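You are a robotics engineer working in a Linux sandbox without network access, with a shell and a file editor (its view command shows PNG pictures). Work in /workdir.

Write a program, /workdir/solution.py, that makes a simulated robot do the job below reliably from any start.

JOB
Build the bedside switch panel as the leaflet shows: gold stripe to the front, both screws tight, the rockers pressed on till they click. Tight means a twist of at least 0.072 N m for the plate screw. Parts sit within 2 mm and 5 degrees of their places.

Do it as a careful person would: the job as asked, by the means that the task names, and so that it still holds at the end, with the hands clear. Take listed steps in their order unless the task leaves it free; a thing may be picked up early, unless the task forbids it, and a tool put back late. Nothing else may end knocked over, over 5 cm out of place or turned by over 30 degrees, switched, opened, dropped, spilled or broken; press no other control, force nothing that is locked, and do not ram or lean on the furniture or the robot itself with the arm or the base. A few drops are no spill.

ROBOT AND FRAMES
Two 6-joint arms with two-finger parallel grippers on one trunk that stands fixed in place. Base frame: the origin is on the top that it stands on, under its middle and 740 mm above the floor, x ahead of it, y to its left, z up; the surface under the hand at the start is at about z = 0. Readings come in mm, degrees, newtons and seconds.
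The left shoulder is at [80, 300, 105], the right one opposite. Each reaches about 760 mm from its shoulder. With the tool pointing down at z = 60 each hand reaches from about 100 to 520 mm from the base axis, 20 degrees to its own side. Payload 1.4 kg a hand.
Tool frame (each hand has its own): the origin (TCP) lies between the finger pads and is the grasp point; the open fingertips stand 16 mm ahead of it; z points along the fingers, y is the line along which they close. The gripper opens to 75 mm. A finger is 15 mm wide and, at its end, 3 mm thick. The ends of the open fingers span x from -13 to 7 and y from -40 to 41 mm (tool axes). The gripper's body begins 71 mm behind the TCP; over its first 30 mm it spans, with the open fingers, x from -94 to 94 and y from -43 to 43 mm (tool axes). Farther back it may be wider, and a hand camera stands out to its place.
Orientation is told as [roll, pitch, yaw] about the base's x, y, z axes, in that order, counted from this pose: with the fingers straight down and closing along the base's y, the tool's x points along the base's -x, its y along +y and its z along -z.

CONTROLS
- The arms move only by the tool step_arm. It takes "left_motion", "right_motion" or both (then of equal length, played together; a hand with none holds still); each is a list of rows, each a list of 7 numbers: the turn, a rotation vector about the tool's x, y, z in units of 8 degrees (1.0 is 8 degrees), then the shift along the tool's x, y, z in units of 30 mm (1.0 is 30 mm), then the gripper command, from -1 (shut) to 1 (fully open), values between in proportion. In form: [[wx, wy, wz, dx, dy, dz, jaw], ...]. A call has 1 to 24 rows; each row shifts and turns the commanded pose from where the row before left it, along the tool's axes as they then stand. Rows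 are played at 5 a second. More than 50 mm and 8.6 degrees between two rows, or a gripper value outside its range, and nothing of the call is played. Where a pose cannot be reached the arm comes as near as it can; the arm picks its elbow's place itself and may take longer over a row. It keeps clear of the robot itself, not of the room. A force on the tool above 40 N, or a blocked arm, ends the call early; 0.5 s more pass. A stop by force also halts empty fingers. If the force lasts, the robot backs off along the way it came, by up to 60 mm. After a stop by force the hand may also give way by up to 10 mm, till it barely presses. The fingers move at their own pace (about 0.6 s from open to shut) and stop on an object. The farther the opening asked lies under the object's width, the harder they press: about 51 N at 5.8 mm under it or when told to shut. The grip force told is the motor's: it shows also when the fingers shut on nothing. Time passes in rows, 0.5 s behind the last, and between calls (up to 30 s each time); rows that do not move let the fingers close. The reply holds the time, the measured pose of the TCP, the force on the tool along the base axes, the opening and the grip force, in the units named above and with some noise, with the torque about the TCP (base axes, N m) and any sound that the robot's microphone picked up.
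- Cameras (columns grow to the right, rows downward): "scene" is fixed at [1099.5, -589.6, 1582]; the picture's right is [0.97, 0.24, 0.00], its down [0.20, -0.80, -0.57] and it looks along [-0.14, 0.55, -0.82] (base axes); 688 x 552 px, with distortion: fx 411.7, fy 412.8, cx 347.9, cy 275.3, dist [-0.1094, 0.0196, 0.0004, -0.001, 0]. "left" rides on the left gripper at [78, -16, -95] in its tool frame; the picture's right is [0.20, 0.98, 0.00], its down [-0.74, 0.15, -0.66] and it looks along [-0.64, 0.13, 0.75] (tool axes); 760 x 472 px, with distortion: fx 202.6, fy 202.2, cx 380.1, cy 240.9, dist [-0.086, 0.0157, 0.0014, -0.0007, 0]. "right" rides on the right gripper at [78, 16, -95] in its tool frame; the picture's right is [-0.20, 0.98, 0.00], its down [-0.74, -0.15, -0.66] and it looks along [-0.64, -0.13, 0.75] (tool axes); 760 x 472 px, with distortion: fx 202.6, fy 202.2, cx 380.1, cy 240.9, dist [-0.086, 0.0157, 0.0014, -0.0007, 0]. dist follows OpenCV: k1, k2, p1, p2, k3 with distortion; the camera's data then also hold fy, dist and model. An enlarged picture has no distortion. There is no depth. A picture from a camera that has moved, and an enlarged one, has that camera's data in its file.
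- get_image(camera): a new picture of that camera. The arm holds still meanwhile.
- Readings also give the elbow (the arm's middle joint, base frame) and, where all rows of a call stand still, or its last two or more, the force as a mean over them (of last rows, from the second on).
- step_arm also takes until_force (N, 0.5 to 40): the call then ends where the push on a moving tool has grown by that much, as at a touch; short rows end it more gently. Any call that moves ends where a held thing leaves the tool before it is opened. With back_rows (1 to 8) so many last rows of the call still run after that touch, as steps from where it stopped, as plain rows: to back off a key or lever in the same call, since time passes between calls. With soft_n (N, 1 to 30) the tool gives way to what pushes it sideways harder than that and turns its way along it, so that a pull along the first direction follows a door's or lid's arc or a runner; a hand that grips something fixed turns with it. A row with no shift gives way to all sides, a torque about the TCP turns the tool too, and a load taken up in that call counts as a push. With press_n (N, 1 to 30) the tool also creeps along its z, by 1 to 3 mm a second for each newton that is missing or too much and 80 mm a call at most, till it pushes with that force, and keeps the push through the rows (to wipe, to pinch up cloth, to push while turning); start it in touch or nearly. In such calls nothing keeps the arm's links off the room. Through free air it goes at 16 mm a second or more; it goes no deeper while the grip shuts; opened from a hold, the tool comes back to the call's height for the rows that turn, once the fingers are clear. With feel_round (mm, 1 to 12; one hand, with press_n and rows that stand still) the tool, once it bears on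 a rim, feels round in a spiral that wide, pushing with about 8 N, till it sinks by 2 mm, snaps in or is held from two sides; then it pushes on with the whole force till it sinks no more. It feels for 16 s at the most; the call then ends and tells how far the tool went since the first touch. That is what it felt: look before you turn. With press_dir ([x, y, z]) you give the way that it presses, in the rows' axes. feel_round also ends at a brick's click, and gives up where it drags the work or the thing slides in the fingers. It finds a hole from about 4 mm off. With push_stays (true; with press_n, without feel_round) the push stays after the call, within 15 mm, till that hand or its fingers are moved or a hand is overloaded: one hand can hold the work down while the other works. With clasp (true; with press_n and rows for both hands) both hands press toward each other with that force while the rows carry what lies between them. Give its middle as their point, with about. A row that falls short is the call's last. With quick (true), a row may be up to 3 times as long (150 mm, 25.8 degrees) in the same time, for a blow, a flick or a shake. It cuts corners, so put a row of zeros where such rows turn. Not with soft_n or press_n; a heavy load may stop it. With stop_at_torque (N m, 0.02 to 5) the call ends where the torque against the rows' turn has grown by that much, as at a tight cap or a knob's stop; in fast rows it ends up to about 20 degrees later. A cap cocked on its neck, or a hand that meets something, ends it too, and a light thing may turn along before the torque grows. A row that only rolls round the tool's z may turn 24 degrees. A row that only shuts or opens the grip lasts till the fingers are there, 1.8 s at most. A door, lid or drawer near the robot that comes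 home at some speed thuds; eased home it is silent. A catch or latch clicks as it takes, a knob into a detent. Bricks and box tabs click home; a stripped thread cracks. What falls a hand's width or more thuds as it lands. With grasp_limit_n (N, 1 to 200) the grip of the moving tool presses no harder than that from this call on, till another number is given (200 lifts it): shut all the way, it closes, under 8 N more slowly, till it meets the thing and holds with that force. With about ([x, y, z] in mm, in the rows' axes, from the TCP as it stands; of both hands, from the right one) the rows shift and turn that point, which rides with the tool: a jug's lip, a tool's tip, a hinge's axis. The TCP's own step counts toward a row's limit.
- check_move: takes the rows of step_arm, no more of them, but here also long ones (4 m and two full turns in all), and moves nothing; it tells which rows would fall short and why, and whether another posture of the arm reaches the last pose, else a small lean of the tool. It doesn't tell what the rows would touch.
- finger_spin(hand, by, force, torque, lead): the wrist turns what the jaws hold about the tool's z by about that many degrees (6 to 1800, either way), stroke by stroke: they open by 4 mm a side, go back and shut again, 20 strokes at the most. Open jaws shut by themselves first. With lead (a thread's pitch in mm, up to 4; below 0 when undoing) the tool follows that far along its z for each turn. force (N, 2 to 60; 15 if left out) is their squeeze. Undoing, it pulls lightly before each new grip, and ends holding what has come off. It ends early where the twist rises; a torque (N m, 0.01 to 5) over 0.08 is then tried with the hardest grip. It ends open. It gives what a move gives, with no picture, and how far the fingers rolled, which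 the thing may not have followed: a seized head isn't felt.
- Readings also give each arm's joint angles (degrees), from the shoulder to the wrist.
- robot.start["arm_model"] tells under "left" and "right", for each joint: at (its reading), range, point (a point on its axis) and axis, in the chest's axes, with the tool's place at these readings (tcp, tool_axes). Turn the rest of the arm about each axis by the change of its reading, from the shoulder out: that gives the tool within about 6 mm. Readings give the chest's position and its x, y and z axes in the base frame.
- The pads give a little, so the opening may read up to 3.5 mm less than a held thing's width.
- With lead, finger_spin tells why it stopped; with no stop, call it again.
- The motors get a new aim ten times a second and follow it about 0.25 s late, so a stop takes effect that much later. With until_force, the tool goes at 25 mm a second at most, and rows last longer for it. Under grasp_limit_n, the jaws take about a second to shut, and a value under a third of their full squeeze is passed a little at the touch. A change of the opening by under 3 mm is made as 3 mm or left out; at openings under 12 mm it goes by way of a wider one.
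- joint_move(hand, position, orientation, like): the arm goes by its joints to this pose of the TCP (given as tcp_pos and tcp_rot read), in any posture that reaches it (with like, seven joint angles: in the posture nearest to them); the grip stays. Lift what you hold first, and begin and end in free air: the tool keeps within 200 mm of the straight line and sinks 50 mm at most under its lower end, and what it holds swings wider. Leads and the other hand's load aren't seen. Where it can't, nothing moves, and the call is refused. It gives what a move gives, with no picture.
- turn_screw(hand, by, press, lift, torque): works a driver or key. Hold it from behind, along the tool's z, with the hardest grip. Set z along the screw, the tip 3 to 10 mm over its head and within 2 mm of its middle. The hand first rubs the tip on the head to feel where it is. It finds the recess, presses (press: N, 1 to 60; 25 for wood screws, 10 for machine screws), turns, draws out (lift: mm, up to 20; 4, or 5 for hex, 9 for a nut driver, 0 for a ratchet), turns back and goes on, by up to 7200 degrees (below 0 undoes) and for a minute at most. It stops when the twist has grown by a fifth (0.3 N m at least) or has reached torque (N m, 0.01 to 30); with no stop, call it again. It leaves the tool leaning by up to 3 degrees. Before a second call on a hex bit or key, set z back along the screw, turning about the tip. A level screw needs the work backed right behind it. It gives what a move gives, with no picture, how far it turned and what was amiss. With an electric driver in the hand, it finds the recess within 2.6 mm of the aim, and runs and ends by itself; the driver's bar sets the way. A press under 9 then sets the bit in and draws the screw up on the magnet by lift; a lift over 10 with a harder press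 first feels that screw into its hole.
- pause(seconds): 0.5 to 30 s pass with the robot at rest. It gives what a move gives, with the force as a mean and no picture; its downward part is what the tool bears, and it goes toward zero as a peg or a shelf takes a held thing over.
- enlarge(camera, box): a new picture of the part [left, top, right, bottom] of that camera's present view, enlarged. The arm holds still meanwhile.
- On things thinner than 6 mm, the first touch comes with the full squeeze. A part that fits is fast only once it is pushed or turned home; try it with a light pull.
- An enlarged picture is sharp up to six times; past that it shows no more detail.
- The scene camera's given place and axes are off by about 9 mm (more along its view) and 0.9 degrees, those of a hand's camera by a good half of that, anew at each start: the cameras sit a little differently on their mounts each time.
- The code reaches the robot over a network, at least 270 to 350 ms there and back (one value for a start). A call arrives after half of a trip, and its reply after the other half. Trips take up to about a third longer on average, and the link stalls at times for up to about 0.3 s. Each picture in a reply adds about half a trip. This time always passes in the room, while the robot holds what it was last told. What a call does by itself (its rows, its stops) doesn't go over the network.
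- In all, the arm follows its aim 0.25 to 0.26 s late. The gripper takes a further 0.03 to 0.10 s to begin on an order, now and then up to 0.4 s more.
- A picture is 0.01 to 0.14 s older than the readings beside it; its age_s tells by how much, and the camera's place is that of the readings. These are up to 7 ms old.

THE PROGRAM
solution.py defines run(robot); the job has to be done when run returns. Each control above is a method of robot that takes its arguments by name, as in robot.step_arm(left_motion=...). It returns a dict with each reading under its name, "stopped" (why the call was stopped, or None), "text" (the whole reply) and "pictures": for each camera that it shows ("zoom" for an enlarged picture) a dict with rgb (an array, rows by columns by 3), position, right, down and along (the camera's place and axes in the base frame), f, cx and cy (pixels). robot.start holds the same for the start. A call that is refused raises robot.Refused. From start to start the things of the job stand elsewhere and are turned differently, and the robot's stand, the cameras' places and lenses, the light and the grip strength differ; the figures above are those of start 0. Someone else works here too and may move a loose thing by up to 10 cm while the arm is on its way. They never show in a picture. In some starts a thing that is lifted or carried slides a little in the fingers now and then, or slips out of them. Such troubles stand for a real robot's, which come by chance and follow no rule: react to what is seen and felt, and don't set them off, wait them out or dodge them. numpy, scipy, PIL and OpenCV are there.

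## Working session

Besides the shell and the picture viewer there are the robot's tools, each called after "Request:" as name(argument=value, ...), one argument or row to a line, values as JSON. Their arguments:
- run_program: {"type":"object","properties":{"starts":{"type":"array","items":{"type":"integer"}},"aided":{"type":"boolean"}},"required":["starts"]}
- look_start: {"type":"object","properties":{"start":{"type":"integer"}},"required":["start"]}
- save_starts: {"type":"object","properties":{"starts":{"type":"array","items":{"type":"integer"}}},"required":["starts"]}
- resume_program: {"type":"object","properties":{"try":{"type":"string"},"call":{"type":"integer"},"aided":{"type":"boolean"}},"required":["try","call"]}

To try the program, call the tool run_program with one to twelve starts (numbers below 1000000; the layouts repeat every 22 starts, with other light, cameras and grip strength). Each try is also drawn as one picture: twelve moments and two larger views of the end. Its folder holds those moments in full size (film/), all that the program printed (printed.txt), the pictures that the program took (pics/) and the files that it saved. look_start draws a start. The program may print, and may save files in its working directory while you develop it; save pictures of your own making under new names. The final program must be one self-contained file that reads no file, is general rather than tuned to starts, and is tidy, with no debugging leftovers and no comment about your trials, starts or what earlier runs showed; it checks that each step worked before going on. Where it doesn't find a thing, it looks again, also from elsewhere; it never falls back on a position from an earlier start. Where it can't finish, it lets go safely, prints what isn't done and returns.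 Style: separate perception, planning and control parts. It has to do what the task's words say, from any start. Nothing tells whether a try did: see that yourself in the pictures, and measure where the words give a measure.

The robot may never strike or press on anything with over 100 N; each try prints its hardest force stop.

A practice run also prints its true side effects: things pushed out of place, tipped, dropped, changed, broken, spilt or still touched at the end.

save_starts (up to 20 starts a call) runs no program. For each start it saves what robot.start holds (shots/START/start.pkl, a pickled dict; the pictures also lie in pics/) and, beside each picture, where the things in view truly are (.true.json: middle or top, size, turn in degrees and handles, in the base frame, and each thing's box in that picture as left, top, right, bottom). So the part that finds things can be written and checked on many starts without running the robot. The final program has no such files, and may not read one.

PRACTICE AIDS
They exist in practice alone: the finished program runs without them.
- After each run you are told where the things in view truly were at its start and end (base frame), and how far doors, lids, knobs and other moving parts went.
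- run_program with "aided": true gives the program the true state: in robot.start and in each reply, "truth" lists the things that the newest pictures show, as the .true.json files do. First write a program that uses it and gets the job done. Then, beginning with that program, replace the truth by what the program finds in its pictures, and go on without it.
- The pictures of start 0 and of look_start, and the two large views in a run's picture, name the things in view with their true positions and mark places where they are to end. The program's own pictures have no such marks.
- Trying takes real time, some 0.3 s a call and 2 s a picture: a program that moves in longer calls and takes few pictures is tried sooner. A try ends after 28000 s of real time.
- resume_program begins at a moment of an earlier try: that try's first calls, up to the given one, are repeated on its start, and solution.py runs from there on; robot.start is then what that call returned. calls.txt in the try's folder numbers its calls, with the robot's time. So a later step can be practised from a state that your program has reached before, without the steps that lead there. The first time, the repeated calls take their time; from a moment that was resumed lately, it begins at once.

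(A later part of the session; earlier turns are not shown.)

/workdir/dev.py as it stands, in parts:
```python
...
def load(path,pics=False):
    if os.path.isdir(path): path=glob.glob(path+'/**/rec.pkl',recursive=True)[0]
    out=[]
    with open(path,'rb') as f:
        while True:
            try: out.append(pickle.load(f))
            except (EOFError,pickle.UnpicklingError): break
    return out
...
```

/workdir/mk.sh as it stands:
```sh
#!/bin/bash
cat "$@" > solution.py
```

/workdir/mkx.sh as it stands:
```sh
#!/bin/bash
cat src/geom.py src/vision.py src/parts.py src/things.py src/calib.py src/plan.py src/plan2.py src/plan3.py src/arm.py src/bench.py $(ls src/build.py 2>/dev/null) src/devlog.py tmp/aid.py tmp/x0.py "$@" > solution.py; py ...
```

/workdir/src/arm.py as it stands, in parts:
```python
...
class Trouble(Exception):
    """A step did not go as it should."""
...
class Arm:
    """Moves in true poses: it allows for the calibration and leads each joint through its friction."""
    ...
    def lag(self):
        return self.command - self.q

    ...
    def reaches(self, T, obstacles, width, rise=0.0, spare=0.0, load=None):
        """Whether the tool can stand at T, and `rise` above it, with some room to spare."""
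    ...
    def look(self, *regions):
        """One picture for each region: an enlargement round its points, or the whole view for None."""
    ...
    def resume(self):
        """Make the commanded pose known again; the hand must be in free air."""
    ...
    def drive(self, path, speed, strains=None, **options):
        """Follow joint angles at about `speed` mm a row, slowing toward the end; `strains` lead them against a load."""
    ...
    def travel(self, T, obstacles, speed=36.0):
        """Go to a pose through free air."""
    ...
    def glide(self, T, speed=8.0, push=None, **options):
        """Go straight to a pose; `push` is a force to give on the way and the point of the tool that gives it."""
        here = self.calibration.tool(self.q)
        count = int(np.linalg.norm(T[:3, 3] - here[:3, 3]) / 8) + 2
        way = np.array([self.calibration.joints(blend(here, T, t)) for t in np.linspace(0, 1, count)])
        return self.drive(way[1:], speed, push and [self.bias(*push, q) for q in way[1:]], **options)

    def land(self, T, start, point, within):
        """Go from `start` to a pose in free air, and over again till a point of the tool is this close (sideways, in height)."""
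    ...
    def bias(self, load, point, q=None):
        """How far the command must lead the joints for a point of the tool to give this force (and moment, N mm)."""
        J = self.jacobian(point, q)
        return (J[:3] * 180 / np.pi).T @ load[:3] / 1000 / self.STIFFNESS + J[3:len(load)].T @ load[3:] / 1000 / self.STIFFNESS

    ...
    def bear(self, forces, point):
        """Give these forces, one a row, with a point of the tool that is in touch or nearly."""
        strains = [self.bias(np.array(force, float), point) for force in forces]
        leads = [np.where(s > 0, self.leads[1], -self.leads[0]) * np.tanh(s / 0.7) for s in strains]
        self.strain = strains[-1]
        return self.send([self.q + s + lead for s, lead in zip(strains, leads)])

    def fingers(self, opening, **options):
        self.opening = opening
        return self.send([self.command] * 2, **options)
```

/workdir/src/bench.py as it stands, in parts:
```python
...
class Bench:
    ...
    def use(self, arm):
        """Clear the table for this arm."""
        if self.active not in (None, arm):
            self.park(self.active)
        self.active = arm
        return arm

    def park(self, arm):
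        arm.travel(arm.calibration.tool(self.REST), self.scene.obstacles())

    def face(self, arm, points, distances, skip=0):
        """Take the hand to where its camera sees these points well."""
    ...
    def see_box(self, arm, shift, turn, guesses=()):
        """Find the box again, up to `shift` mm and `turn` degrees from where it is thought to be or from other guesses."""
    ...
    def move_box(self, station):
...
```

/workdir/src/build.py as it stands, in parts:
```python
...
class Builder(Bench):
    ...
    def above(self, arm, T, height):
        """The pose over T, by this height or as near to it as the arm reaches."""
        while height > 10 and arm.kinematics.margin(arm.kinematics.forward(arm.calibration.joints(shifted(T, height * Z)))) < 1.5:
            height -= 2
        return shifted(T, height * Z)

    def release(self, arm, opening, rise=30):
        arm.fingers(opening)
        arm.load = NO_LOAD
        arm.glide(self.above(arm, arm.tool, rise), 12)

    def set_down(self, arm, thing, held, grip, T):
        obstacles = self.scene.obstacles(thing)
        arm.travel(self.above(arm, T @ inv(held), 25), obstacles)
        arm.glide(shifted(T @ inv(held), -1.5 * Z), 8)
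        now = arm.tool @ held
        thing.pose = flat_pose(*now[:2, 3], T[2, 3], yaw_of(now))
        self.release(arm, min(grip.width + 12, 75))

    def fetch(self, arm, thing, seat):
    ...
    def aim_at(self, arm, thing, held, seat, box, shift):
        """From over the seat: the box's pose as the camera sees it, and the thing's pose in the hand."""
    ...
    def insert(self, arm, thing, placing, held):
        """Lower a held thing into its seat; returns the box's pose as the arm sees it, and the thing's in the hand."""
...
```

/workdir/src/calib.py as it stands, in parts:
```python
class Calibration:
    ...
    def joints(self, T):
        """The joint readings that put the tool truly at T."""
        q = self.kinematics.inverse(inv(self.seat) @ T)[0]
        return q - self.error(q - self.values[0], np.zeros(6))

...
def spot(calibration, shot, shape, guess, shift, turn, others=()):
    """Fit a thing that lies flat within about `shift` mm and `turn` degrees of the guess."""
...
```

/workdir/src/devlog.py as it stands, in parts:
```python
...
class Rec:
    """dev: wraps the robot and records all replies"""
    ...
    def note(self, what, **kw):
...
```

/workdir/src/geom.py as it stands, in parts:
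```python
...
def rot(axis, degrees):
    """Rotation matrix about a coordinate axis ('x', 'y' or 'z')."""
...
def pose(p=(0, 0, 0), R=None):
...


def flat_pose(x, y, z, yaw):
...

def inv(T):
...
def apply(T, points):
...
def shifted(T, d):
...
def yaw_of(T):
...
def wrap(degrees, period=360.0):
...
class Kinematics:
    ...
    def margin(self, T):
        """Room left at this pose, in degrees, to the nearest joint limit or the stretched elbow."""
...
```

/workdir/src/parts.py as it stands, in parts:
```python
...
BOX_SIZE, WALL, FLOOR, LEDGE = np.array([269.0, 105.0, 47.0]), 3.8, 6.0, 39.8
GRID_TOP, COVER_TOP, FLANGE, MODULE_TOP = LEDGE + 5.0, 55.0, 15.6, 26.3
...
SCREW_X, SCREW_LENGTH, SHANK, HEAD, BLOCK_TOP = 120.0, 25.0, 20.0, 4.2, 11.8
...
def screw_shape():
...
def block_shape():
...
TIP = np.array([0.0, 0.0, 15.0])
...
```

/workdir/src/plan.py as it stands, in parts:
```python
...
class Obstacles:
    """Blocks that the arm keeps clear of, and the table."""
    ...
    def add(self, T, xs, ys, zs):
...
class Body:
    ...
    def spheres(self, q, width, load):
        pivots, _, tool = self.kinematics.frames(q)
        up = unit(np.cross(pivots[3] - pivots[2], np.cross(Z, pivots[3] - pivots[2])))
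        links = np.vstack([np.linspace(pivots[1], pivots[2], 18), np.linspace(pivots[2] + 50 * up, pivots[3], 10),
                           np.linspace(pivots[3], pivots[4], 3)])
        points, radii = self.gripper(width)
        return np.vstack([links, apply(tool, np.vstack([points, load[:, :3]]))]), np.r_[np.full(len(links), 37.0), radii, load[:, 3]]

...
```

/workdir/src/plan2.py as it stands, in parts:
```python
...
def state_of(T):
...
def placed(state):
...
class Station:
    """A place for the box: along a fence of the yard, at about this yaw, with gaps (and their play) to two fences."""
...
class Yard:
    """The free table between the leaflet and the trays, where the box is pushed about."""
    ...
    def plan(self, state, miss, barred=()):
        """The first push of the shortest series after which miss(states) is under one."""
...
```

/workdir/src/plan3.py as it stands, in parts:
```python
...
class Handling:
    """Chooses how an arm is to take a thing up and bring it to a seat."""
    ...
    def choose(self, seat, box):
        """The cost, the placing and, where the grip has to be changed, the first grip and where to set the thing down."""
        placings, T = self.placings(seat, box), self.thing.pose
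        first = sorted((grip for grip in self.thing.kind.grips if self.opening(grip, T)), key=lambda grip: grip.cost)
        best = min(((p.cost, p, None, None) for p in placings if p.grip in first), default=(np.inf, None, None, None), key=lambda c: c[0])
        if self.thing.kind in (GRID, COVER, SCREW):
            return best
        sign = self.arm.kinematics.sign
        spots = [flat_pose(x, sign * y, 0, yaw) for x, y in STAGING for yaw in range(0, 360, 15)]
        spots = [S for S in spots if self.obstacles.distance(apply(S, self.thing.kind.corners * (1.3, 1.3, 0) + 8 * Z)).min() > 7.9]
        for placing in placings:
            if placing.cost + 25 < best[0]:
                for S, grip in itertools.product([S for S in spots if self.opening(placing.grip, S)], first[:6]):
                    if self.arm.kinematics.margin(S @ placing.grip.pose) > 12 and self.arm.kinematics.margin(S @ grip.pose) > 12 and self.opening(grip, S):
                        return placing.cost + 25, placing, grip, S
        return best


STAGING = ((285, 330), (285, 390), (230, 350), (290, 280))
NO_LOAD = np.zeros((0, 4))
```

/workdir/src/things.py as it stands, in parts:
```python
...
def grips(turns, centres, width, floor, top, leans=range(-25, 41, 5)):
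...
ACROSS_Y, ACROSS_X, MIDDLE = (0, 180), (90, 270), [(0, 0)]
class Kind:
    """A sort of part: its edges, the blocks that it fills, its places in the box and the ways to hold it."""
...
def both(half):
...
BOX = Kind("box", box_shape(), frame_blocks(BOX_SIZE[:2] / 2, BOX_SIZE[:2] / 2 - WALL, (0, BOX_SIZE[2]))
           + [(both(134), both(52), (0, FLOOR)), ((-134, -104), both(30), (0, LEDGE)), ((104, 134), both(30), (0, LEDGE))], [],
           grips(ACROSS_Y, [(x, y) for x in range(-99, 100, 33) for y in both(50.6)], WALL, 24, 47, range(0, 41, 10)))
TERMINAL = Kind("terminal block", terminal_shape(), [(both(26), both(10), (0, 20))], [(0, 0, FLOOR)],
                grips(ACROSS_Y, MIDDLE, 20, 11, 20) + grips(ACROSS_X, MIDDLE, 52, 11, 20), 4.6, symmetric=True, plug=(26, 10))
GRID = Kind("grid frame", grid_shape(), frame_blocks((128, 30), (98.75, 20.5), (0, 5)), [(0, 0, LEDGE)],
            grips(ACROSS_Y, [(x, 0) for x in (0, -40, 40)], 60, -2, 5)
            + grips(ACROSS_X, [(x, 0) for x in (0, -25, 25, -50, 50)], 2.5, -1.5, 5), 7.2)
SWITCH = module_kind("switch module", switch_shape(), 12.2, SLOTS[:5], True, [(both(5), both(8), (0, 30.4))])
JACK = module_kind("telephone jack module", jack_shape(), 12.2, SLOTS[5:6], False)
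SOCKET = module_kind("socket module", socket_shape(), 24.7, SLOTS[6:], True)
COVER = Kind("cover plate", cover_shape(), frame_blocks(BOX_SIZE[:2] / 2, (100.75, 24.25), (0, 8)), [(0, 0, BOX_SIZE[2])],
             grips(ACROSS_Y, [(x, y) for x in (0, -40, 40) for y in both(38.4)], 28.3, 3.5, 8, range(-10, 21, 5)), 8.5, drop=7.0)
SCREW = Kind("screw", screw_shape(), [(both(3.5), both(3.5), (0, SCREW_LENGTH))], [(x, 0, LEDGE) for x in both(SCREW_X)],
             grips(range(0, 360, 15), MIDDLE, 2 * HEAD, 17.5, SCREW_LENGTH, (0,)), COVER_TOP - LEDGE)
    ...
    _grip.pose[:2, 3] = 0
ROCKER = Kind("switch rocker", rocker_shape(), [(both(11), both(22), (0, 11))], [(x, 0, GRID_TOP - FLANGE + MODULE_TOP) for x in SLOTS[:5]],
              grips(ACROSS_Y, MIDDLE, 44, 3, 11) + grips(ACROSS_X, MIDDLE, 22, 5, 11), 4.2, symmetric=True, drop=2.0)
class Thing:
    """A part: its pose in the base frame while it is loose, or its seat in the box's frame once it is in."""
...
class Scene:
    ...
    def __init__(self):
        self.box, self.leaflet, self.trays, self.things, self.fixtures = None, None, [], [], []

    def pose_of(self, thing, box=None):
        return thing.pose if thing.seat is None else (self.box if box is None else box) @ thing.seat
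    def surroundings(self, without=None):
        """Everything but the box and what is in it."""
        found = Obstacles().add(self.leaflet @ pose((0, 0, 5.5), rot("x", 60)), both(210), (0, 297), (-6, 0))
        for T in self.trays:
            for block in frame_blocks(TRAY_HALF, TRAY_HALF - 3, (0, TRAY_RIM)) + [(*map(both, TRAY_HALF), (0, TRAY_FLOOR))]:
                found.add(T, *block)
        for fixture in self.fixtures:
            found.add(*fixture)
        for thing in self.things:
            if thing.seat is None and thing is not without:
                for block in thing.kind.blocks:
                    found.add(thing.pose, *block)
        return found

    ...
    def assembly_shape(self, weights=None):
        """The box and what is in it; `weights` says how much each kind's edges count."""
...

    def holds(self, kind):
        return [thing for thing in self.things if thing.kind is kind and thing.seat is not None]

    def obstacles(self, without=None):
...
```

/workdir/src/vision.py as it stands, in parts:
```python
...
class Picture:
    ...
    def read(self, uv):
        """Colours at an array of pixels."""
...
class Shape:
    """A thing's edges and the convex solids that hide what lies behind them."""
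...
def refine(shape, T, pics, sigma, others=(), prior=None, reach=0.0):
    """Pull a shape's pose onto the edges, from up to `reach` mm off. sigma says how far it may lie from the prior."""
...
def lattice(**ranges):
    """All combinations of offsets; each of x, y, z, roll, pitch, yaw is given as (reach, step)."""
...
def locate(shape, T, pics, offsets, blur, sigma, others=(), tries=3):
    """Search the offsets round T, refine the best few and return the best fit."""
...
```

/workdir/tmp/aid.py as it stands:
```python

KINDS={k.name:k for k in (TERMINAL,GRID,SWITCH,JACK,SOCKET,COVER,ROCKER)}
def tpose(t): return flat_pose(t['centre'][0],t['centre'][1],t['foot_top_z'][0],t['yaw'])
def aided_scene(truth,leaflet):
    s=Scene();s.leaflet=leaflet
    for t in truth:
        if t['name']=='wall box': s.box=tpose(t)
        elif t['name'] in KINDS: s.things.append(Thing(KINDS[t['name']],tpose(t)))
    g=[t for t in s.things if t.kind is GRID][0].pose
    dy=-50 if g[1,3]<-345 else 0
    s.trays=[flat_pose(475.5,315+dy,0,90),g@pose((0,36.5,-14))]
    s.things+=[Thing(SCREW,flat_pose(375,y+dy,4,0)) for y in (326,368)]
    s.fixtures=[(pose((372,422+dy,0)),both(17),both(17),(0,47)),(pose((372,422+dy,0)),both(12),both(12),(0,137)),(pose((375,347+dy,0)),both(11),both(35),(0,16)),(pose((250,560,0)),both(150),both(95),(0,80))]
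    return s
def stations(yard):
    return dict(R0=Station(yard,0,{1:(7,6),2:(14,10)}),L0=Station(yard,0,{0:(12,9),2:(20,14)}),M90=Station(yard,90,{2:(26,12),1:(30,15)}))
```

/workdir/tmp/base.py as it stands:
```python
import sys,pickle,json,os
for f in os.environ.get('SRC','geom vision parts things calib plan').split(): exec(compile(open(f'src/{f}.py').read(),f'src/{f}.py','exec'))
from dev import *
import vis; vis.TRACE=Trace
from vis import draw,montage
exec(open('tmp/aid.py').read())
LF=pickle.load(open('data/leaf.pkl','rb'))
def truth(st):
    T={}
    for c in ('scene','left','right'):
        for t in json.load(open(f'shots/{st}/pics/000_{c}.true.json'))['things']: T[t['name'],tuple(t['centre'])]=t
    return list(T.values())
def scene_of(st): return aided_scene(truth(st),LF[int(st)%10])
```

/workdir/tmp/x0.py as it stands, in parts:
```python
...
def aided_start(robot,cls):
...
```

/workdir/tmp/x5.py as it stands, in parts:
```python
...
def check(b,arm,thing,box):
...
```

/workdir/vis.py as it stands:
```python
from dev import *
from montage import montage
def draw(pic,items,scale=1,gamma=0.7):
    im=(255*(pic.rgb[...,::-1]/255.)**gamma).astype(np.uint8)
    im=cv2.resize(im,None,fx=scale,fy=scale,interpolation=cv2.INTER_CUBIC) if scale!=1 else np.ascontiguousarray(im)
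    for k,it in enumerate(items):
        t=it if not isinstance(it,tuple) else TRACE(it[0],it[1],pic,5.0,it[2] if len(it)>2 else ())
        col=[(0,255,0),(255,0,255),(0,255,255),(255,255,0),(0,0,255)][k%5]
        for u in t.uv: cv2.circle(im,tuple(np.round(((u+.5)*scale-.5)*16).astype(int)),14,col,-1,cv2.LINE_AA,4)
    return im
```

View /workdir/start0/pics/000_scene.png

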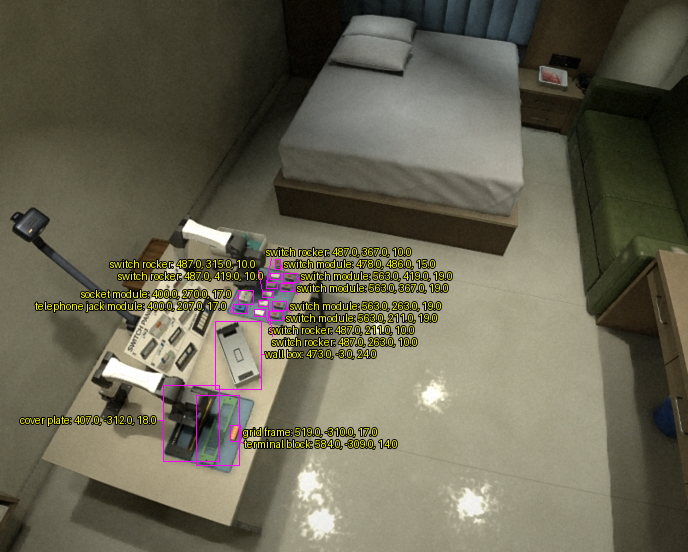

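```bash
cd /workdir
python3 - <<'EOF'
import re
p='src/things.py';s=open(p).read()
a=s.index('SCREW = Kind(');b=s.index('ROCKER = Kind(')
s=s[:a]+'''SCREW = Kind("screw", screw_shape(), [(both(3.5), both(3.5), (0, SCREW_LENGTH))], [(x, 0, COVER_TOP - SHANK) for x in both(SCREW_X)],
             grips((0,), MIDDLE, 2 * HEAD, SHANK, SCREW_LENGTH - 1, (0, 5, 10, 15, 20)), SHANK)
BLOCK = Kind("screw block", block_shape(), [(both(35), both(11), (0, BLOCK_TOP))], [], [], symmetric=True)
'''+s[b:]
s=s.replace('''        self.box, self.leaflet, self.trays, self.things, self.fixtures = None, None, [], [], []
''','''        self.box, self.leaflet, self.trays, self.things, self.fixtures = None, None, [], [], []
        self.give = 0.0
''')
s=s.replace('''        """Everything but the box and what is in it."""
        found = Obstacles().add(self.leaflet @ pose((0, 0, 5.5), rot("x", 60)), both(210), (0, 297), (-6, 0))''','''        """Everything but the box and what is in it; the arm may come `give` nearer to the leaflet than it likes."""
        board = both(210 - self.give), (0, 297 - self.give), (-6 - self.give, -self.give)
        found = Obstacles().add(self.leaflet @ pose((0, 0, 5.5), rot("x", 60)), *board)''')
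s=s.replace('''    def holds(self, kind):''','''    def loose(self, kind):
        return [thing for thing in self.things if thing.kind is kind and thing.seat is None]

    def holds(self, kind):''')
open(p,'w').write(s)
p='src/plan.py';s=open(p).read()
s=s.replace('np.full(len(links), 37.0)','np.full(len(links), 38.5)')
open(p,'w').write(s)
p='src/plan3.py';s=open(p).read()
s=s.replace('if self.thing.kind in (GRID, COVER, SCREW):','if self.thing.kind in (GRID, COVER):')
s=s.replace('''

STAGING =''','''

class Spinning:
    """The grip with which an arm turns a screw at this seat, and the yaws between which its strokes go."""

    OPEN, LONGEST = 18.0, 170

    def __init__(self, arm, seat, obstacles):
        self.grip, self.first, self.sweep, best = None, 0, 0, 30
        yaws = np.arange(-250, 181, 10)
        for grip in SCREW.grips:
            poses = [flat_pose(*seat[:3, 3], yaw) @ grip.pose for yaw in yaws]
            able = [arm.reaches(shifted(T, Z), obstacles, self.OPEN, spare=0.5, load=NO_LOAD) and
                    arm.reaches(shifted(T, 5 * Z), obstacles, self.OPEN, spare=2.5, load=NO_LOAD) for T in poses]
            for i in np.flatnonzero(able):
                sweep = min(10 * (able[i::-1] + [False]).index(False) - 10, self.LONGEST)
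                merit = min(sweep, 130) + sweep / 10 - 2.5 * grip.lean + arm.kinematics.margin(poses[i]) / 50
                if merit > best - 50 * (self.grip is None) and sweep >= 40 and arm.reaches(poses[i], obstacles, 0, rise=34, spare=-1, load=NO_LOAD):
                    self.grip, self.first, self.sweep, best = grip, yaws[i], sweep, merit

    def tool(self, screw, turned=0.0):
        """The tool's pose on a screw whose tip is at this point, so many degrees into a stroke."""
        return flat_pose(*screw, self.first - turned) @ self.grip.pose


STAGING =''')
open(p,'w').write(s)
EOF
cat > tmp/z8.py <<'EOF'
import sys,os,pickle
os.environ['SRC']='geom vision parts things calib plan plan2 plan3 arm bench build devlog'
exec(open('tmp/base.py').read())
class R: pass
def fake_arms(st):
    r=R();r.start=pickle.load(open(f'shots/{st}/start.pkl','rb'));return [Arm(r,s) for s in('left','right')]
for g in SCREW.grips: print(g.lean,g.pose[:3,3].round(1))
for st in (0,1,2,4,7):
    s=scene_of(st);A=fake_arms(st);yard=Yard(s,A);ST=stations(yard);ST['L1']=Station(yard,0,{0:(12,9),2:(50,14)})
    for k in (TERMINAL,GRID,SWITCH,JACK,SOCKET,COVER):
        for t,seat in zip(s.loose(k),k.seats): t.seat=seat
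    for name,i in (('M90',1),('L0',0),('L1',0)):
        s.box=placed(ST[name].state);t0=time.time();sp=Spinning(A[0],s.box@SCREW.seats[i],s.obstacles())
        print(st,name,(s.box@SCREW.seats[i])[:2,3].round(),sp.grip and sp.grip.lean,sp.first,sp.sweep,round(time.time()-t0,1))
EOF
./py tmp/z8.py
```

```text
0 [-1.4  0.  35.7]
5 [-2.   0.  36.2]
10 [-2.5  0.  36.5]
15 [-2.8  0.  36.7]
20 [-3.   0.  36.8]
0 M90 [372. 114.] 20 30 140 0.3
0 L0 [331. 110.] 10 -20 120 0.3
0 L1 [361. 110.] 15 30 130 0.3
1 M90 [381. 111.] 0 70 170 0.4
1 L0 [340. 110.] 0 60 170 0.4
1 L1 [370. 110.] 0 70 170 0.4
2 M90 [383.  94.] 20 20 110 0.2
2 L0 [342. 110.] 5 -50 100 0.3
2 L1 [372. 110.] 15 40 150 0.3
4 M90 [379. 100.] 20 20 100 0.2
4 L0 [336. 110.] 10 -30 110 0.3
4 L1 [366. 110.] 15 30 130 0.3
7 M90 [383.  80.] 0 70 170 0.4
7 L0 [340.  60.] 0 60 170 0.4
7 L1 [370.  60.] 5 20 170 0.4
```

```bash
cd /workdir && cat > src/screw.py <<'EOF'


# ======================================================================================
# Control: screws and rockers
# ======================================================================================


class Finisher(Builder):
    """Runs the screws in with the fingers and presses the rockers on."""

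    THREAD, PITCH = SHANK - (COVER_TOP - LEDGE), 0.8
    SQUEEZE, TWIST = 20.0, 0.10
    PRESSES = (3, 7, 11, 15, 18, 21, 24, 27, 30, 33)

    def sight_screw(self, arm, screw):
        """Where a screw stands in its block, as the arm's camera sees it from here."""
        block = self.scene.loose(BLOCK)[0]
        at = inv(block.pose) @ screw.pose
        shot = arm.look(apply(block.pose, [(at[0, 3] + x, y, z) for x in both(28) for y in both(19) for z in (0, 28)]))
        fit = spot(arm.calibration, shot, Shape().add(BLOCK.shape).add(SCREW.shape, at), block.pose, 5, 5)
        self.robot.note('sight', kind=BLOCK.name, guess=block.pose, fit=fit.pose, support=fit.support, amount=fit.amount, camera=shot.camera, tool=arm.tool, width=arm.width) #dev
        own = refine(SCREW.shape, pose((fit.pose @ at)[:3, 3]), shot.pictures, [0.5, 0.5] + [0.05] * 4, [(BLOCK.shape, fit.pose)], reach=1)
        self.robot.note('sight', kind=SCREW.name, guess=pose((fit.pose @ at)[:3, 3]), fit=own.pose, support=own.support, amount=own.amount, camera=shot.camera, tool=arm.tool, width=arm.width) #dev
        if min(fit.support, own.support) < 0.35:
            raise Trouble("the screw is not where it was")
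        return own.pose[:3, 3]

    def screw_in_hand(self, arm, held, shot):
        tool = shot.camera @ inv(arm.calibration.lens)
        fit = locate(SCREW.shape, tool @ held, shot.pictures, lattice(x=(2, 0.5), y=(2, 0.5)), 0.5, [2, 2, 0.03, 0.05, 0.05, 0.05])
        self.robot.note('held', kind=SCREW.name, guess=tool @ held, fit=fit.pose, support=fit.support, amount=fit.amount, camera=shot.camera, tool=tool, width=arm.width) #dev
        if fit.support < 0.3 or arm.width < HEAD:
            raise Trouble("the screw is not in the hand")
        return inv(tool) @ fit.pose

    def take_screw(self, arm, screw, grip):
        """Draw a screw out of its block and return its pose in the tool's frame."""
        obstacles, deeper = self.scene.obstacles(screw), shifted(grip.pose, -2.5 * Z)

        def room(yaw):
            poses = [shifted(flat_pose(*screw.pose[:3, 3], yaw) @ deeper, h * Z) for h in (6, 30)]
            return min(min(arm.kinematics.margin(T) - 4, arm.room(arm.calibration.joints(T), obstacles, 22), 9) for T in poses)

        yaw = max(range(-180, 180, 10), key=lambda yaw: room(yaw) - abs(yaw) / 100)
        self.robot.note('screwpick', yaw=yaw, room=room(yaw)) #dev
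        self.use(arm).opening = 22
        arm.travel(shifted(flat_pose(*screw.pose[:3, 3], yaw) @ deeper, 28 * Z), self.scene.obstacles())
        T = flat_pose(*self.sight_screw(arm, screw), yaw)
        arm.land(T @ deeper, shifted(T @ deeper, 12 * Z), TIP, (1.2, 1.0))
        arm.fingers(0, grasp_limit_n=200)
        held = inv(arm.tool) @ T
        held[1, 3] = 0
        if abs(arm.width - 2 * HEAD + 0.8) > 2.2:
            raise Trouble("the screw was not gripped")
        arm.load = np.c_[apply(held, SCREW.skin), np.full(len(SCREW.skin), 2.0)]
        arm.glide(shifted(arm.tool, 30 * Z), 8)
        return self.screw_in_hand(arm, held, arm.look(apply(arm.tool @ held, SCREW.corners * (3, 3, 1.2))))

    def see_hole(self, arm, seat, hole, shift, held=None):
        """A picture of the cover round a screw's seat, and that seat's pose in it; `hole` is the pose expected."""
        inward = -np.sign(seat[0, 3])
        near = apply(hole, [(inward * x, y, SHANK) for x in (-18, 32) for y in both(44)])
        others = [] if held is None else [(SCREW.shape, arm.tool @ held)]
        shot = arm.look(np.vstack([near] + [apply(T, SCREW.corners) for _, T in others]))
        shape = Shape().add(self.scene.assembly_shape({COVER: 1.0}), inv(seat))
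        fit = spot(arm.calibration, shot, shape, hole, shift, 1.0, others)
        self.robot.note('seat', kind=SCREW.name, guess=hole, fit=fit.pose, support=fit.support, amount=fit.amount, camera=shot.camera, tool=arm.tool, width=arm.width, held=held, seat=seat, inside=[(COVER.name, COVER.seats[0])]) #dev
        if fit.support < 0.35:
            raise Trouble("the cover is not where it was")
        return shot, fit.pose

    def start_screw(self, arm, screw, seat, spin, held):
        """Lower a held screw through the cover onto its thread; returns the seat's pose as the arm sees it."""
        hole, correction = self.scene.box @ seat, np.zeros(3)

        def over(height):
            return flat_pose(*(hole[:3, 3] + correction + height * Z), spin.first) @ inv(held)

        def offset():
            return (arm.tool @ held)[:3, 3] - hole[:3, 3] - correction

        arm.travel(self.above(arm, over(SHANK), 16), self.scene.obstacles(screw))
        hole = self.see_hole(arm, seat, hole, 5, held)[1]
        for attempt in range(10):
            arm.land(over(SHANK + 3), over(SHANK + 11), held[:3, 3], (0.9, 1.2))
            shot, hole = self.see_hole(arm, seat, hole, 1.5, held)
            held = self.screw_in_hand(arm, held, shot)
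            log = [offset()] #dev
            arm.glide(over(SHANK - 3.5), 3)
            log.append(offset()) #dev
            if offset()[2] < SHANK - 1.8:
                arm.glide(over(self.THREAD - 3), 3)
                log.append(offset()) #dev
            self.robot.note('insert', kind=SCREW.name, log=np.array(log), short=0) #dev
            if offset()[2] < self.THREAD + 2.5:
                return shifted(hole, correction)
            ray = hole[:3, 3] - shot.camera[:3, 3]
            if offset()[2] > SHANK - 1.8:
                correction = correction + 0.7 * ray / ray[2] * (offset()[2] - SHANK + 0.7)
        raise Trouble("the screw does not find its hole")

    def screw_height(self, arm, seat, hole):
        """How far a screw's head stands above the cover, and its seat's pose as the arm sees it."""
        shot, hole = self.see_hole(arm, seat, hole, 1.5)
        upright = pose(hole[:3, 3] + 2.5 * Z)
        fit = locate(SCREW.shape, upright, shot.pictures, lattice(x=(0.5, 0.5), y=(0.5, 0.5), z=(4.5, 0.5)), 0.5,
                     [0.4, 0.4, 5, 0.05, 0.05, 0.05], [(COVER.shape, hole @ inv(seat) @ COVER.seats[0])])
        self.robot.note('check', kind=SCREW.name, guess=pose(hole[:3, 3]), fit=fit.pose, support=fit.support, amount=fit.amount, camera=shot.camera, tool=arm.tool, width=arm.width) #dev
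        return fit.pose[2, 3] - hole[2, 3], hole

    def stroke(self, arm, spin, point, angles, push=0.0, **options):
        path = [arm.calibration.joints(spin.tool(point, turned)) for turned in np.linspace(*angles, 15)[1:]]
        return arm.drive(path, 38, [arm.bias(-push * Z, TIP, q) for q in path] if push else None, **options)

    def tighten(self, arm, seat, hole, spin):
        height, stops, squeeze, twist = self.THREAD, 0, self.SQUEEZE, self.TWIST
        point = hole[:3, 3] + (height - 2.5) * Z
        for count in range(int(12 * 360 / spin.sweep)):
            done = self.stroke(arm, spin, point, (0, spin.sweep), 2.5, stop_at_torque=twist)
            turned = wrap(spin.first - yaw_of(arm.tool @ inv(spin.grip.pose)) - 90) + 90
            r = self.robot._last #dev
            self.robot.note('stroke', turned=turned, tip=(arm.tool @ inv(spin.grip.pose))[:3, 3] - hole[:3, 3], lag=arm.lag[5], torque=r['left_torque'][2] * 100, grip=r['left_grasp_force'], width=arm.width, squeeze=squeeze, twist=twist * 100) #dev
            height = max(height - self.PITCH * turned / 360, 0)
            arm.fingers(spin.OPEN)
            point = hole[:3, 3] + max(height - 2.5, 0.3) * Z
            if not done:
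                stops += 1
                arm.glide(shifted(arm.tool, 12 * Z))
                arm.resume()
                self.stroke(arm, spin, point + 12 * Z, (turned, 0))
                arm.glide(spin.tool(point), 6)
            else:
                self.stroke(arm, spin, point + 0.7 * Z, (spin.sweep, 0))
            if count % 3 == 0 or not done:
                seen, hole = self.screw_height(arm, seat, hole)
                height = np.clip(seen, 0, self.THREAD)
                point = hole[:3, 3] + max(height - 2.5, 0.3) * Z
                if not done and seen < 1.0:
                    if seat[0, 3] > 0 and stops >= 3: return
                    if stops >= 2 and seat[0, 3] < 0:
                        squeeze, twist = min(squeeze * 1.3, 200), twist * 1.3
                        if twist > 0.6: return
            miss = arm.miss(spin.tool(point), TIP)[:3]
            if np.hypot(*miss[:2]) > 2 or abs(miss[2]) > 1.2:
                arm.land(spin.tool(point), spin.tool(point + 7 * Z), TIP, (1.5, 1.0))
            self.robot.note('regrip', miss=miss) #dev
            arm.fingers(0, grasp_limit_n=squeeze)
        raise Trouble("the screw does not come tight")

    def fit_screw(self, arm, screw, seat):
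        spin = Spinning(arm, self.scene.box @ seat, self.scene.obstacles(screw))
        if spin.grip is None:
            raise Trouble("the screw's hole is out of reach")
        self.robot.note('spin', lean=spin.grip.lean, first=spin.first, sweep=spin.sweep) #dev
        hole = self.start_screw(arm, screw, seat, spin, self.take_screw(arm, screw, spin.grip))
        screw.seat, arm.load = seat, NO_LOAD
        try:
            self.tighten(arm, seat, hole, spin)
        finally:
            self.release(arm, spin.OPEN)

    def press(self, arm, point):
        """Press down harder and harder with a point of the tool till something snaps."""
        for force in self.PRESSES:
            done = arm.bear([(1.5 - force) * Z] + [-force * Z] * 3, point)
            if "snap" in arm.text or "click" in arm.text or not done:
                break
        snapped = "snap" in arm.text or "click" in arm.text
        self.robot.note('press', force=force, snapped=snapped, read=arm.force) #dev
        if done:
            arm.bear([-force * share * Z for share in (0.6, 0.3, 0.1, 0)], point)
        return snapped

    def clip(self, arm, thing, placing, held):
        """Set a held rocker on its switch and press it on; returns the box's pose as the arm sees it."""
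        seat, box = placing.seat, self.scene.box

        def over(height):
            return shifted(box @ seat @ inv(held), height * Z)

        def offset():
            return apply(inv(box), (arm.tool @ held)[:3, 3]) - seat[:3, 3]

        arm.travel(self.above(arm, over(thing.kind.entry), 18), self.scene.obstacles(thing))
        box, held = self.aim_at(arm, thing, held, seat, box, 6)
        for attempt in range(4):
            arm.land(over(9), self.above(arm, over(9), 9), held[:3, 3], (1.0, 1.5))
            box, held = self.aim_at(arm, thing, held, seat, box, 1.5)
            log = [offset()] #dev
            arm.glide(over(-1), 3)
            log.append(offset()) #dev
            if np.hypot(*offset()[:2]) < 1.0 + 0.3 * attempt and self.press(arm, held[:3, 3]):
                log.append(offset()) #dev
                self.robot.note('insert', kind=ROCKER.name, log=np.array(log), short=0) #dev
                return box
            self.robot.note('insert', kind=ROCKER.name, log=np.array(log), short=-1) #dev
            arm.glide(over(12))
            arm.resume()
        raise Trouble("the rocker does not click on")
EOF
sed -i "s/KINDS={k.name:k for k in (TERMINAL,GRID,SWITCH,JACK,SOCKET,COVER,ROCKER)}/KINDS={k.name:k for k in (TERMINAL,GRID,SWITCH,JACK,SOCKET,COVER,ROCKER,SCREW,BLOCK)}/" tmp/aid.py
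python3 - <<'EOF'
p='tmp/aid.py';s=open(p).read()
s=s.replace("s.things+=[Thing(SCREW,flat_pose(375,y+dy,4,0)) for y in (326,368)]","s.things+=[Thing(SCREW,flat_pose(376,y+dy,4,0)) for y in (327,369)]+[Thing(BLOCK,flat_pose(376,348+dy,4,90))]")
s=s.replace("(pose((375,347+dy,0)),both(11),both(35),(0,16)),","")
s=s.replace("M90=Station(","L1=Station(yard,0,{0:(12,9),2:(50,14)}),M90=Station(")
open(p,'w').write(s)
EOF
sed -i 's#\$(ls src/build.py 2>/dev/null)#src/build.py src/screw.py $(ls src/find.py src/job.py 2>/dev/null)#' mkx.sh
cat tmp/s9.py; cat tmp/l2.py; cat tmp/o1.py; python3 - <<'EOF'
import json
for st in (0,1,2,3,4,5,6,7,8,9,11,12,13,14,15,16,17,18,19):
    T={}
    for c in ('scene','left','right'):
        for t in json.load(open(f'shots/{st}/pics/000_{c}.true.json'))['things']: T[t['name'],tuple(t['centre'])]=t
    print(st,len(T),[ (t['name'][:9],*[round(v) for v in t['centre'][:2]],round(t['yaw'])) for t in T.values() if t['name'] in('wall box',) or (t['name'] not in('grid frame','cover plate','terminal block') and abs(t['yaw']-90)>2)])
EOF
```

```text
import sys,pickle
for f in ('geom','vision','parts','calib'): exec(open(f'src/{f}.py').read())
from dev import *
import vis; vis.TRACE=Trace
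from vis import draw,montage
def cmds(L):
    cmd={};out={}
    for n,name,kw,r,_ in L:
        if name=='joint_move': cmd[kw['hand']]=reading_pose(kw['position'],kw['orientation'])
        if name=='step_arm':
            for s in ('left','right'):
                for row in kw.get(s+'_motion',[]): cmd[s]=cmd[s]@pose(np.array(row[3:6])*30,from_rotvec(np.array(row[:3])*8))
        out[n]=dict(cmd)
    return out
class O: pass
def truth(st):
    import json
    T={}
    for c in ('scene','left','right'):
        for t in json.load(open(f'shots/{st}/pics/000_{c}.true.json'))['things']: T[t['name'],tuple(t['centre'])]=t
    return list(T.values())
def tpose(t): return flat_pose(t['centre'][0],t['centre'][1],t['foot_top_z'][0],t['yaw'])
def shots9(st):
    L=load(f'runs/009_start{st}');C=cmds(L);out={}
    for side in ('right','left'):
        k=Kinematics(side);r0=L[0][3]
        M=inv(reading_pose(r0[side+'_tcp_pos'],r0[side+'_tcp_rot']))@Picture(pic(r0['pictures'][side])).told
        c=Calibration(k,M);S=[]
        for x in L:
            if x[1]=='get_image' and x[2]['camera']==side:
                o=O();o.pic=Picture(pic(x[3]['pictures'][side]));o.q=k.inverse(o.pic.told@inv(M))[0];o.lag=k.inverse(C[x[0]][side])[0]-o.q;o.n=x[0];S.append(o)
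        out[side]=c,S
    return out
H75=hand_shape(75)
def aim(c,o):
    tool=c.tool(o.q,o.lag);o.camera=o.pic.pose=tool@c.lens;o.pic.hidden_by=[(H75,tool)]
SH={'wall box':box_shape(),'grid frame':grid_shape(),'cover plate':cover_shape()}
def calibrate(st,verbose=False):
    A=shots9(st);TR={t['name']:tpose(t) for t in truth(st)}
    for side,(c,S) in A.items():
        sv=Survey(c)
        for o in S: o.pic.pose=c.lens;o.pic.hidden_by=[]
        f=locate(H75,np.eye(4),[o.pic for o in S],lattice(x=(9,3),y=(9,1.5),z=(9,3)),1.5,[5,5,5,.7,.7,.7])
        sv.add_fingers(c.lens,f);sv.adjust()
        todo=[(0,'grid frame'),(1,'grid frame'),(1,'cover plate'),(0,'cover plate'),(2,'cover plate'),(2,'grid frame'),(4,'wall box'),(3,'wall box'),(0,'wall box'),(1,'wall box')] if side=='right' else [(4,'wall box'),(3,'wall box'),(0,'wall box'),(1,'wall box'),(2,'wall box')]
        for j,(i,name) in enumerate(todo):
            o=S[i];aim(c,o);T=sv.places.get(name,TR[name])
            sd=np.sqrt(np.diag(c.doubt(o.q,o.lag,T[:3,3])))
            off=lattice(x=(27,3),y=(27,3),z=(16,4),yaw=(4,2),roll=(3,3),pitch=(3,3)) if j==0 else lattice(x=(15,2.5),y=(15,2.5),z=(6,3),yaw=(3,1.5))
            f=locate(SH[name],T,[o.pic],off,2.5,[20]*3+[5]*3 if j==0 else np.maximum(sd*2,[8,8,2,.5,.5,2]))
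            if verbose: print(st,side,i,name,'sd',sd,round(f.support,2),round(f.amount),difference(f.pose,T))
            if f.support>.45 and f.amount>25: sv.add(name,TR[name][2,3],o,f);sv.adjust()
        if verbose: print(side,{k:difference(T,TR[k])[[0,1,5]] for k,T in sv.places.items()},c.values[0])
        for o in S: aim(c,o)
    return A
if __name__=='__main__':
    for st in sys.argv[1:]:
        A=calibrate(st,len(sys.argv)<4)
        pickle.dump({s:(c.values,c.covariance) for s,(c,S) in A.items()},open(f'data/cal9_{st}.pkl','wb'))
from dev import head;exec(head('tmp/s9.py'))
def load9(st):
    A=shots9(st);V=pickle.load(open(f'data/cal9_{st}.pkl','rb'))
    for s,(c,S) in A.items():
        c.values,c.covariance=V[s]
        for o in S: aim(c,o)
    return A
def leaf(W,H,lean,part):
    u=np.array([0,np.cos(np.radians(lean)),np.sin(np.radians(lean))]);n=np.cross(X,u)
    s=Shape();P=lambda a,b:a*X+b*u
    if part==0: s.line(P(-W/2,0),P(W/2,0),n)
    for k in (-1,1):
        if part in(0,k): s.line(P(k*W/2,0),P(k*W/2,H),n)
    if part==0: s.line(P(-W/2,H),P(W/2,H),n)
    return s
if __name__=='__main__':
  ims=[]
  for st in range(10):
    A=load9(st);P=[o.pic for s in A for o in A[s][1][1:]]
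    best=None
    for W in (420,426,432,438):
        s=leaf(W,306,60,0)
        f=locate(s,flat_pose(295,0,3,90),P,lattice(x=(40,4),y=(60,4),yaw=(6,1.5)),3,[50,50,3,3,3,5])
        if best is None or f.support>best[0].support: best=f,W,s
    f,W,s=best
    print(st,W,round(f.support,2),difference(f.pose,flat_pose(0,0,0,90)))
    if st in(0,7): ims+=[draw(p,[(s,f.pose)],gamma=1) for p in (P[0],P[2],P[5],P[7])]
  cv2.imwrite('tmp/m1.png',montage(ims,4,450))
from dev import head;exec(head('tmp/l2.py'))
def ortho(p,z,xs,ys):
    a,b=np.meshgrid(ys,xs);P=np.stack([b,a,np.full(a.shape,z)],-1)
    im=p.read(p.project(P));ok=p.clear(P.reshape(-1,3)).reshape(a.shape)
    d=np.linalg.norm(P-p.pose[:3,3],axis=-1)
    return im,ok*((p.pose[2,3]-z)/d)**12
ims=[]
xs=np.arange(680,180,-1.);ys=np.arange(620,-540,-1.)
for st in (1,7):
    A=load9(st);S=0;W=1e-12
    for s in A:
        for o in A[s][1][:3]:
            im,w=ortho(o.pic,8,xs,ys);S=S+im*w[...,None]**2;W=W+w[...,None]**2
    im=(S/W).astype(np.uint8)[...,::-1].copy()
    for v in range(200,680,50): cv2.putText(im,str(v),(0,680-v+4),0,.35,(0,0,255),1);im[680-v,25::6]=(0,0,255)
    for v in range(-500,620,50): cv2.putText(im,str(v),(620-v-12,10),0,.35,(0,0,255),1);im[12::6,620-v]=(0,0,255)
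    ims.append(im)
cv2.imwrite('tmp/m1.png',np.vstack(ims))
0 16 [('wall box', 473, -3, -49), ('switch mo', 478, 486, -157)]
1 16 [('wall box', 504, 17, 52), ('switch mo', 581, 418, -30), ('switch mo', 469, 481, -89), ('switch ro', 471, 308, 59)]
2 16 [('wall box', 475, 24, 21)]
3 16 [('wall box', 487, -8, 146), ('switch mo', 585, 489, -64), ('switch ro', 467, 221, 72), ('switch ro', 473, 306, -84)]
4 16 [('wall box', 520, -21, 46), ('switch mo', 564, 485, -142)]
5 16 [('wall box', 498, 24, -7), ('switch mo', 480, 484, 176), ('switch mo', 538, 488, 52), ('switch mo', 578, 306, -137)]
6 16 [('wall box', 477, -7, -161), ('switch mo', 532, 478, 100)]
7 16 [('wall box', 500, -11, 16), ('switch mo', 569, 379, 86), ('switch mo', 539, 434, 67), ('switch ro', 477, 316, 48)]
8 16 [('wall box', 498, -27, -7), ('switch mo', 528, 482, -87)]
9 16 [('wall box', 472, 78, -168), ('switch mo', 583, 269, -103), ('switch mo', 533, 487, -66)]
11 16 [('wall box', 492, 5, 91), ('switch mo', 469, 483, -20), ('switch mo', 591, 482, 110)]
12 16 [('wall box', 511, 18, 96), ('switch mo', 508, 477, 51), ('switch mo', 604, 488, -14), ('switch ro', 498, 363, 114)]
13 16 [('wall box', 478, -42, 161)]
14 16 [('wall box', 475, -9, 162), ('switch mo', 536, 488, 143)]
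15 16 [('wall box', 505, -3, 22), ('switch mo', 583, 343, -115), ('switch mo', 543, 484, -176), ('switch mo', 609, 483, 63)]
16 16 [('wall box', 487, -14, 32), ('switch mo', 584, 409, 169), ('switch mo', 462, 487, 71), ('switch ro', 494, 433, -92)]
17 16 [('wall box', 510, -17, 18), ('switch mo', 523, 435, 93)]
18 16 [('wall box', 487, 13, 47), ('switch mo', 608, 485, -72), ('switch mo', 552, 213, -5), ('switch mo', 555, 282, -71), ('switch mo', 509, 489, -74), ('switch ro', 477, 313, 73)]
19 16 [('wall box', 499, -36, 155), ('switch mo', 554, 415, -104), ('switch mo', 556, 490, -128), ('switch ro', 474, 262, 35)]
```

```bash
cd /workdir && cat > tmp/x8.py <<'EOF'
def refind(b,arm):
    sc=b.scene;seen={}
    arm.resume()
    for pts in ([(x,arm.kinematics.sign*y,10) for x in(380,600) for y in(200,450)],apply(sc.box,BOX.corners)):
        b.face(arm,np.array(pts,float),(300,360));arm.look(None)
        for t in b.robot._last['truth']: seen[t['name'],tuple(t['centre'])]=t
    for t in seen.values():
        if t['name']=='wall box' and np.linalg.norm(tpose(t)[:2,3]-sc.box[:2,3])>8: sc.box=tpose(t);b.box_moves+=1;print(' box moved')
    for kind in (TERMINAL,GRID,SWITCH,JACK,SOCKET,COVER,ROCKER):
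        ts=[t for t in seen.values() if t['name']==kind.name]
        known=[t for t in sc.things if t.kind is kind]
        near=lambda t,k:np.linalg.norm(tpose(t)[:3,3]-sc.pose_of(k)[:3,3])<6 and abs(wrap(t['yaw']-yaw_of(sc.pose_of(k)),180))<8
        new=[t for t in ts if not any(near(t,k) for k in known)];lost=[k for k in sc.loose(kind) if not any(near(t,k) for t in ts)]
        for t,k in zip(new,lost): print(' moved',kind.name,state_of(k.pose).round(),'->',t['centre'],t['yaw'],t.get('tilt'));k.pose=tpose(t);k.key=object()
def fit_one(b,arm,kind,seat):
    sc=b.scene;thing=min(sc.loose(kind),key=lambda t:t.pose[1,3])
    if kind is SCREW: return b.fit_screw(arm,thing,seat)
    for sc.give in (0,4,8,12):
        if Handling(sc,arm,thing).choose(seat,sc.box)[1]: break
    if sc.give: print(' give',sc.give)
    placing,held=b.fetch(arm,thing,seat)
    try: box=b.clip(arm,thing,placing,held) if kind is ROCKER else b.insert(arm,thing,placing,held)[0]
    except Trouble:
        if arm.width>placing.grip.width-6 and arm.opening==0:
            arm.glide(b.above(arm,arm.tool,25));arm.resume();b.set_down(arm,thing,held,placing.grip,thing.pose)
        raise
    thing.seat=placing.seat;b.release(arm,min(placing.grip.width+(4 if placing.short else 8),75));check(b,arm,thing,box)
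def run(robot):
    robot=Rec(robot);b=aided_start(robot,Finisher);ST=stations(b.yard);sc=b.scene;L,R=b.left,b.right
    steps=[(TERMINAL,0,'R0',R),(GRID,0,'R0',R)]+[(SWITCH,i,'L0',L) for i in range(5)]+[(JACK,0,'L0',L),(SOCKET,0,'L0',L),(COVER,0,'M90',R),(SCREW,1,'M90',L),(SCREW,0,'L1',L)]+[(ROCKER,i,'L1',L) for i in range(5)]
    at=None;log=''
    for kind,i,station,arm in steps:
        for attempt in range(4):
            try:
                if at!=station:
                    sc.give=0;b.move_box(ST[station]);at=station
                if b.active is not arm: b.use(arm);b.see_box(arm,8,4)
                fit_one(b,arm,kind,kind.seats[i]);log+=f'{kind.name[:2]}{robot.n} ';break
            except Trouble as e:
                print(robot.n,kind.name,i,'!',e)
                try:
                    a=b.active;a.load=NO_LOAD;a.fingers(min(max(a.width,0)+12,75));a.glide(b.above(a,a.tool,30));refind(b,a)
                except Trouble as e: print(' !!',e)
        else:
            if kind in(GRID,COVER): break
    print(log,robot._last.get('time_s'))
    b.park(b.active)
EOF
./mkx.sh tmp/x5.py tmp/x8.py
```

```text
(no output)
```

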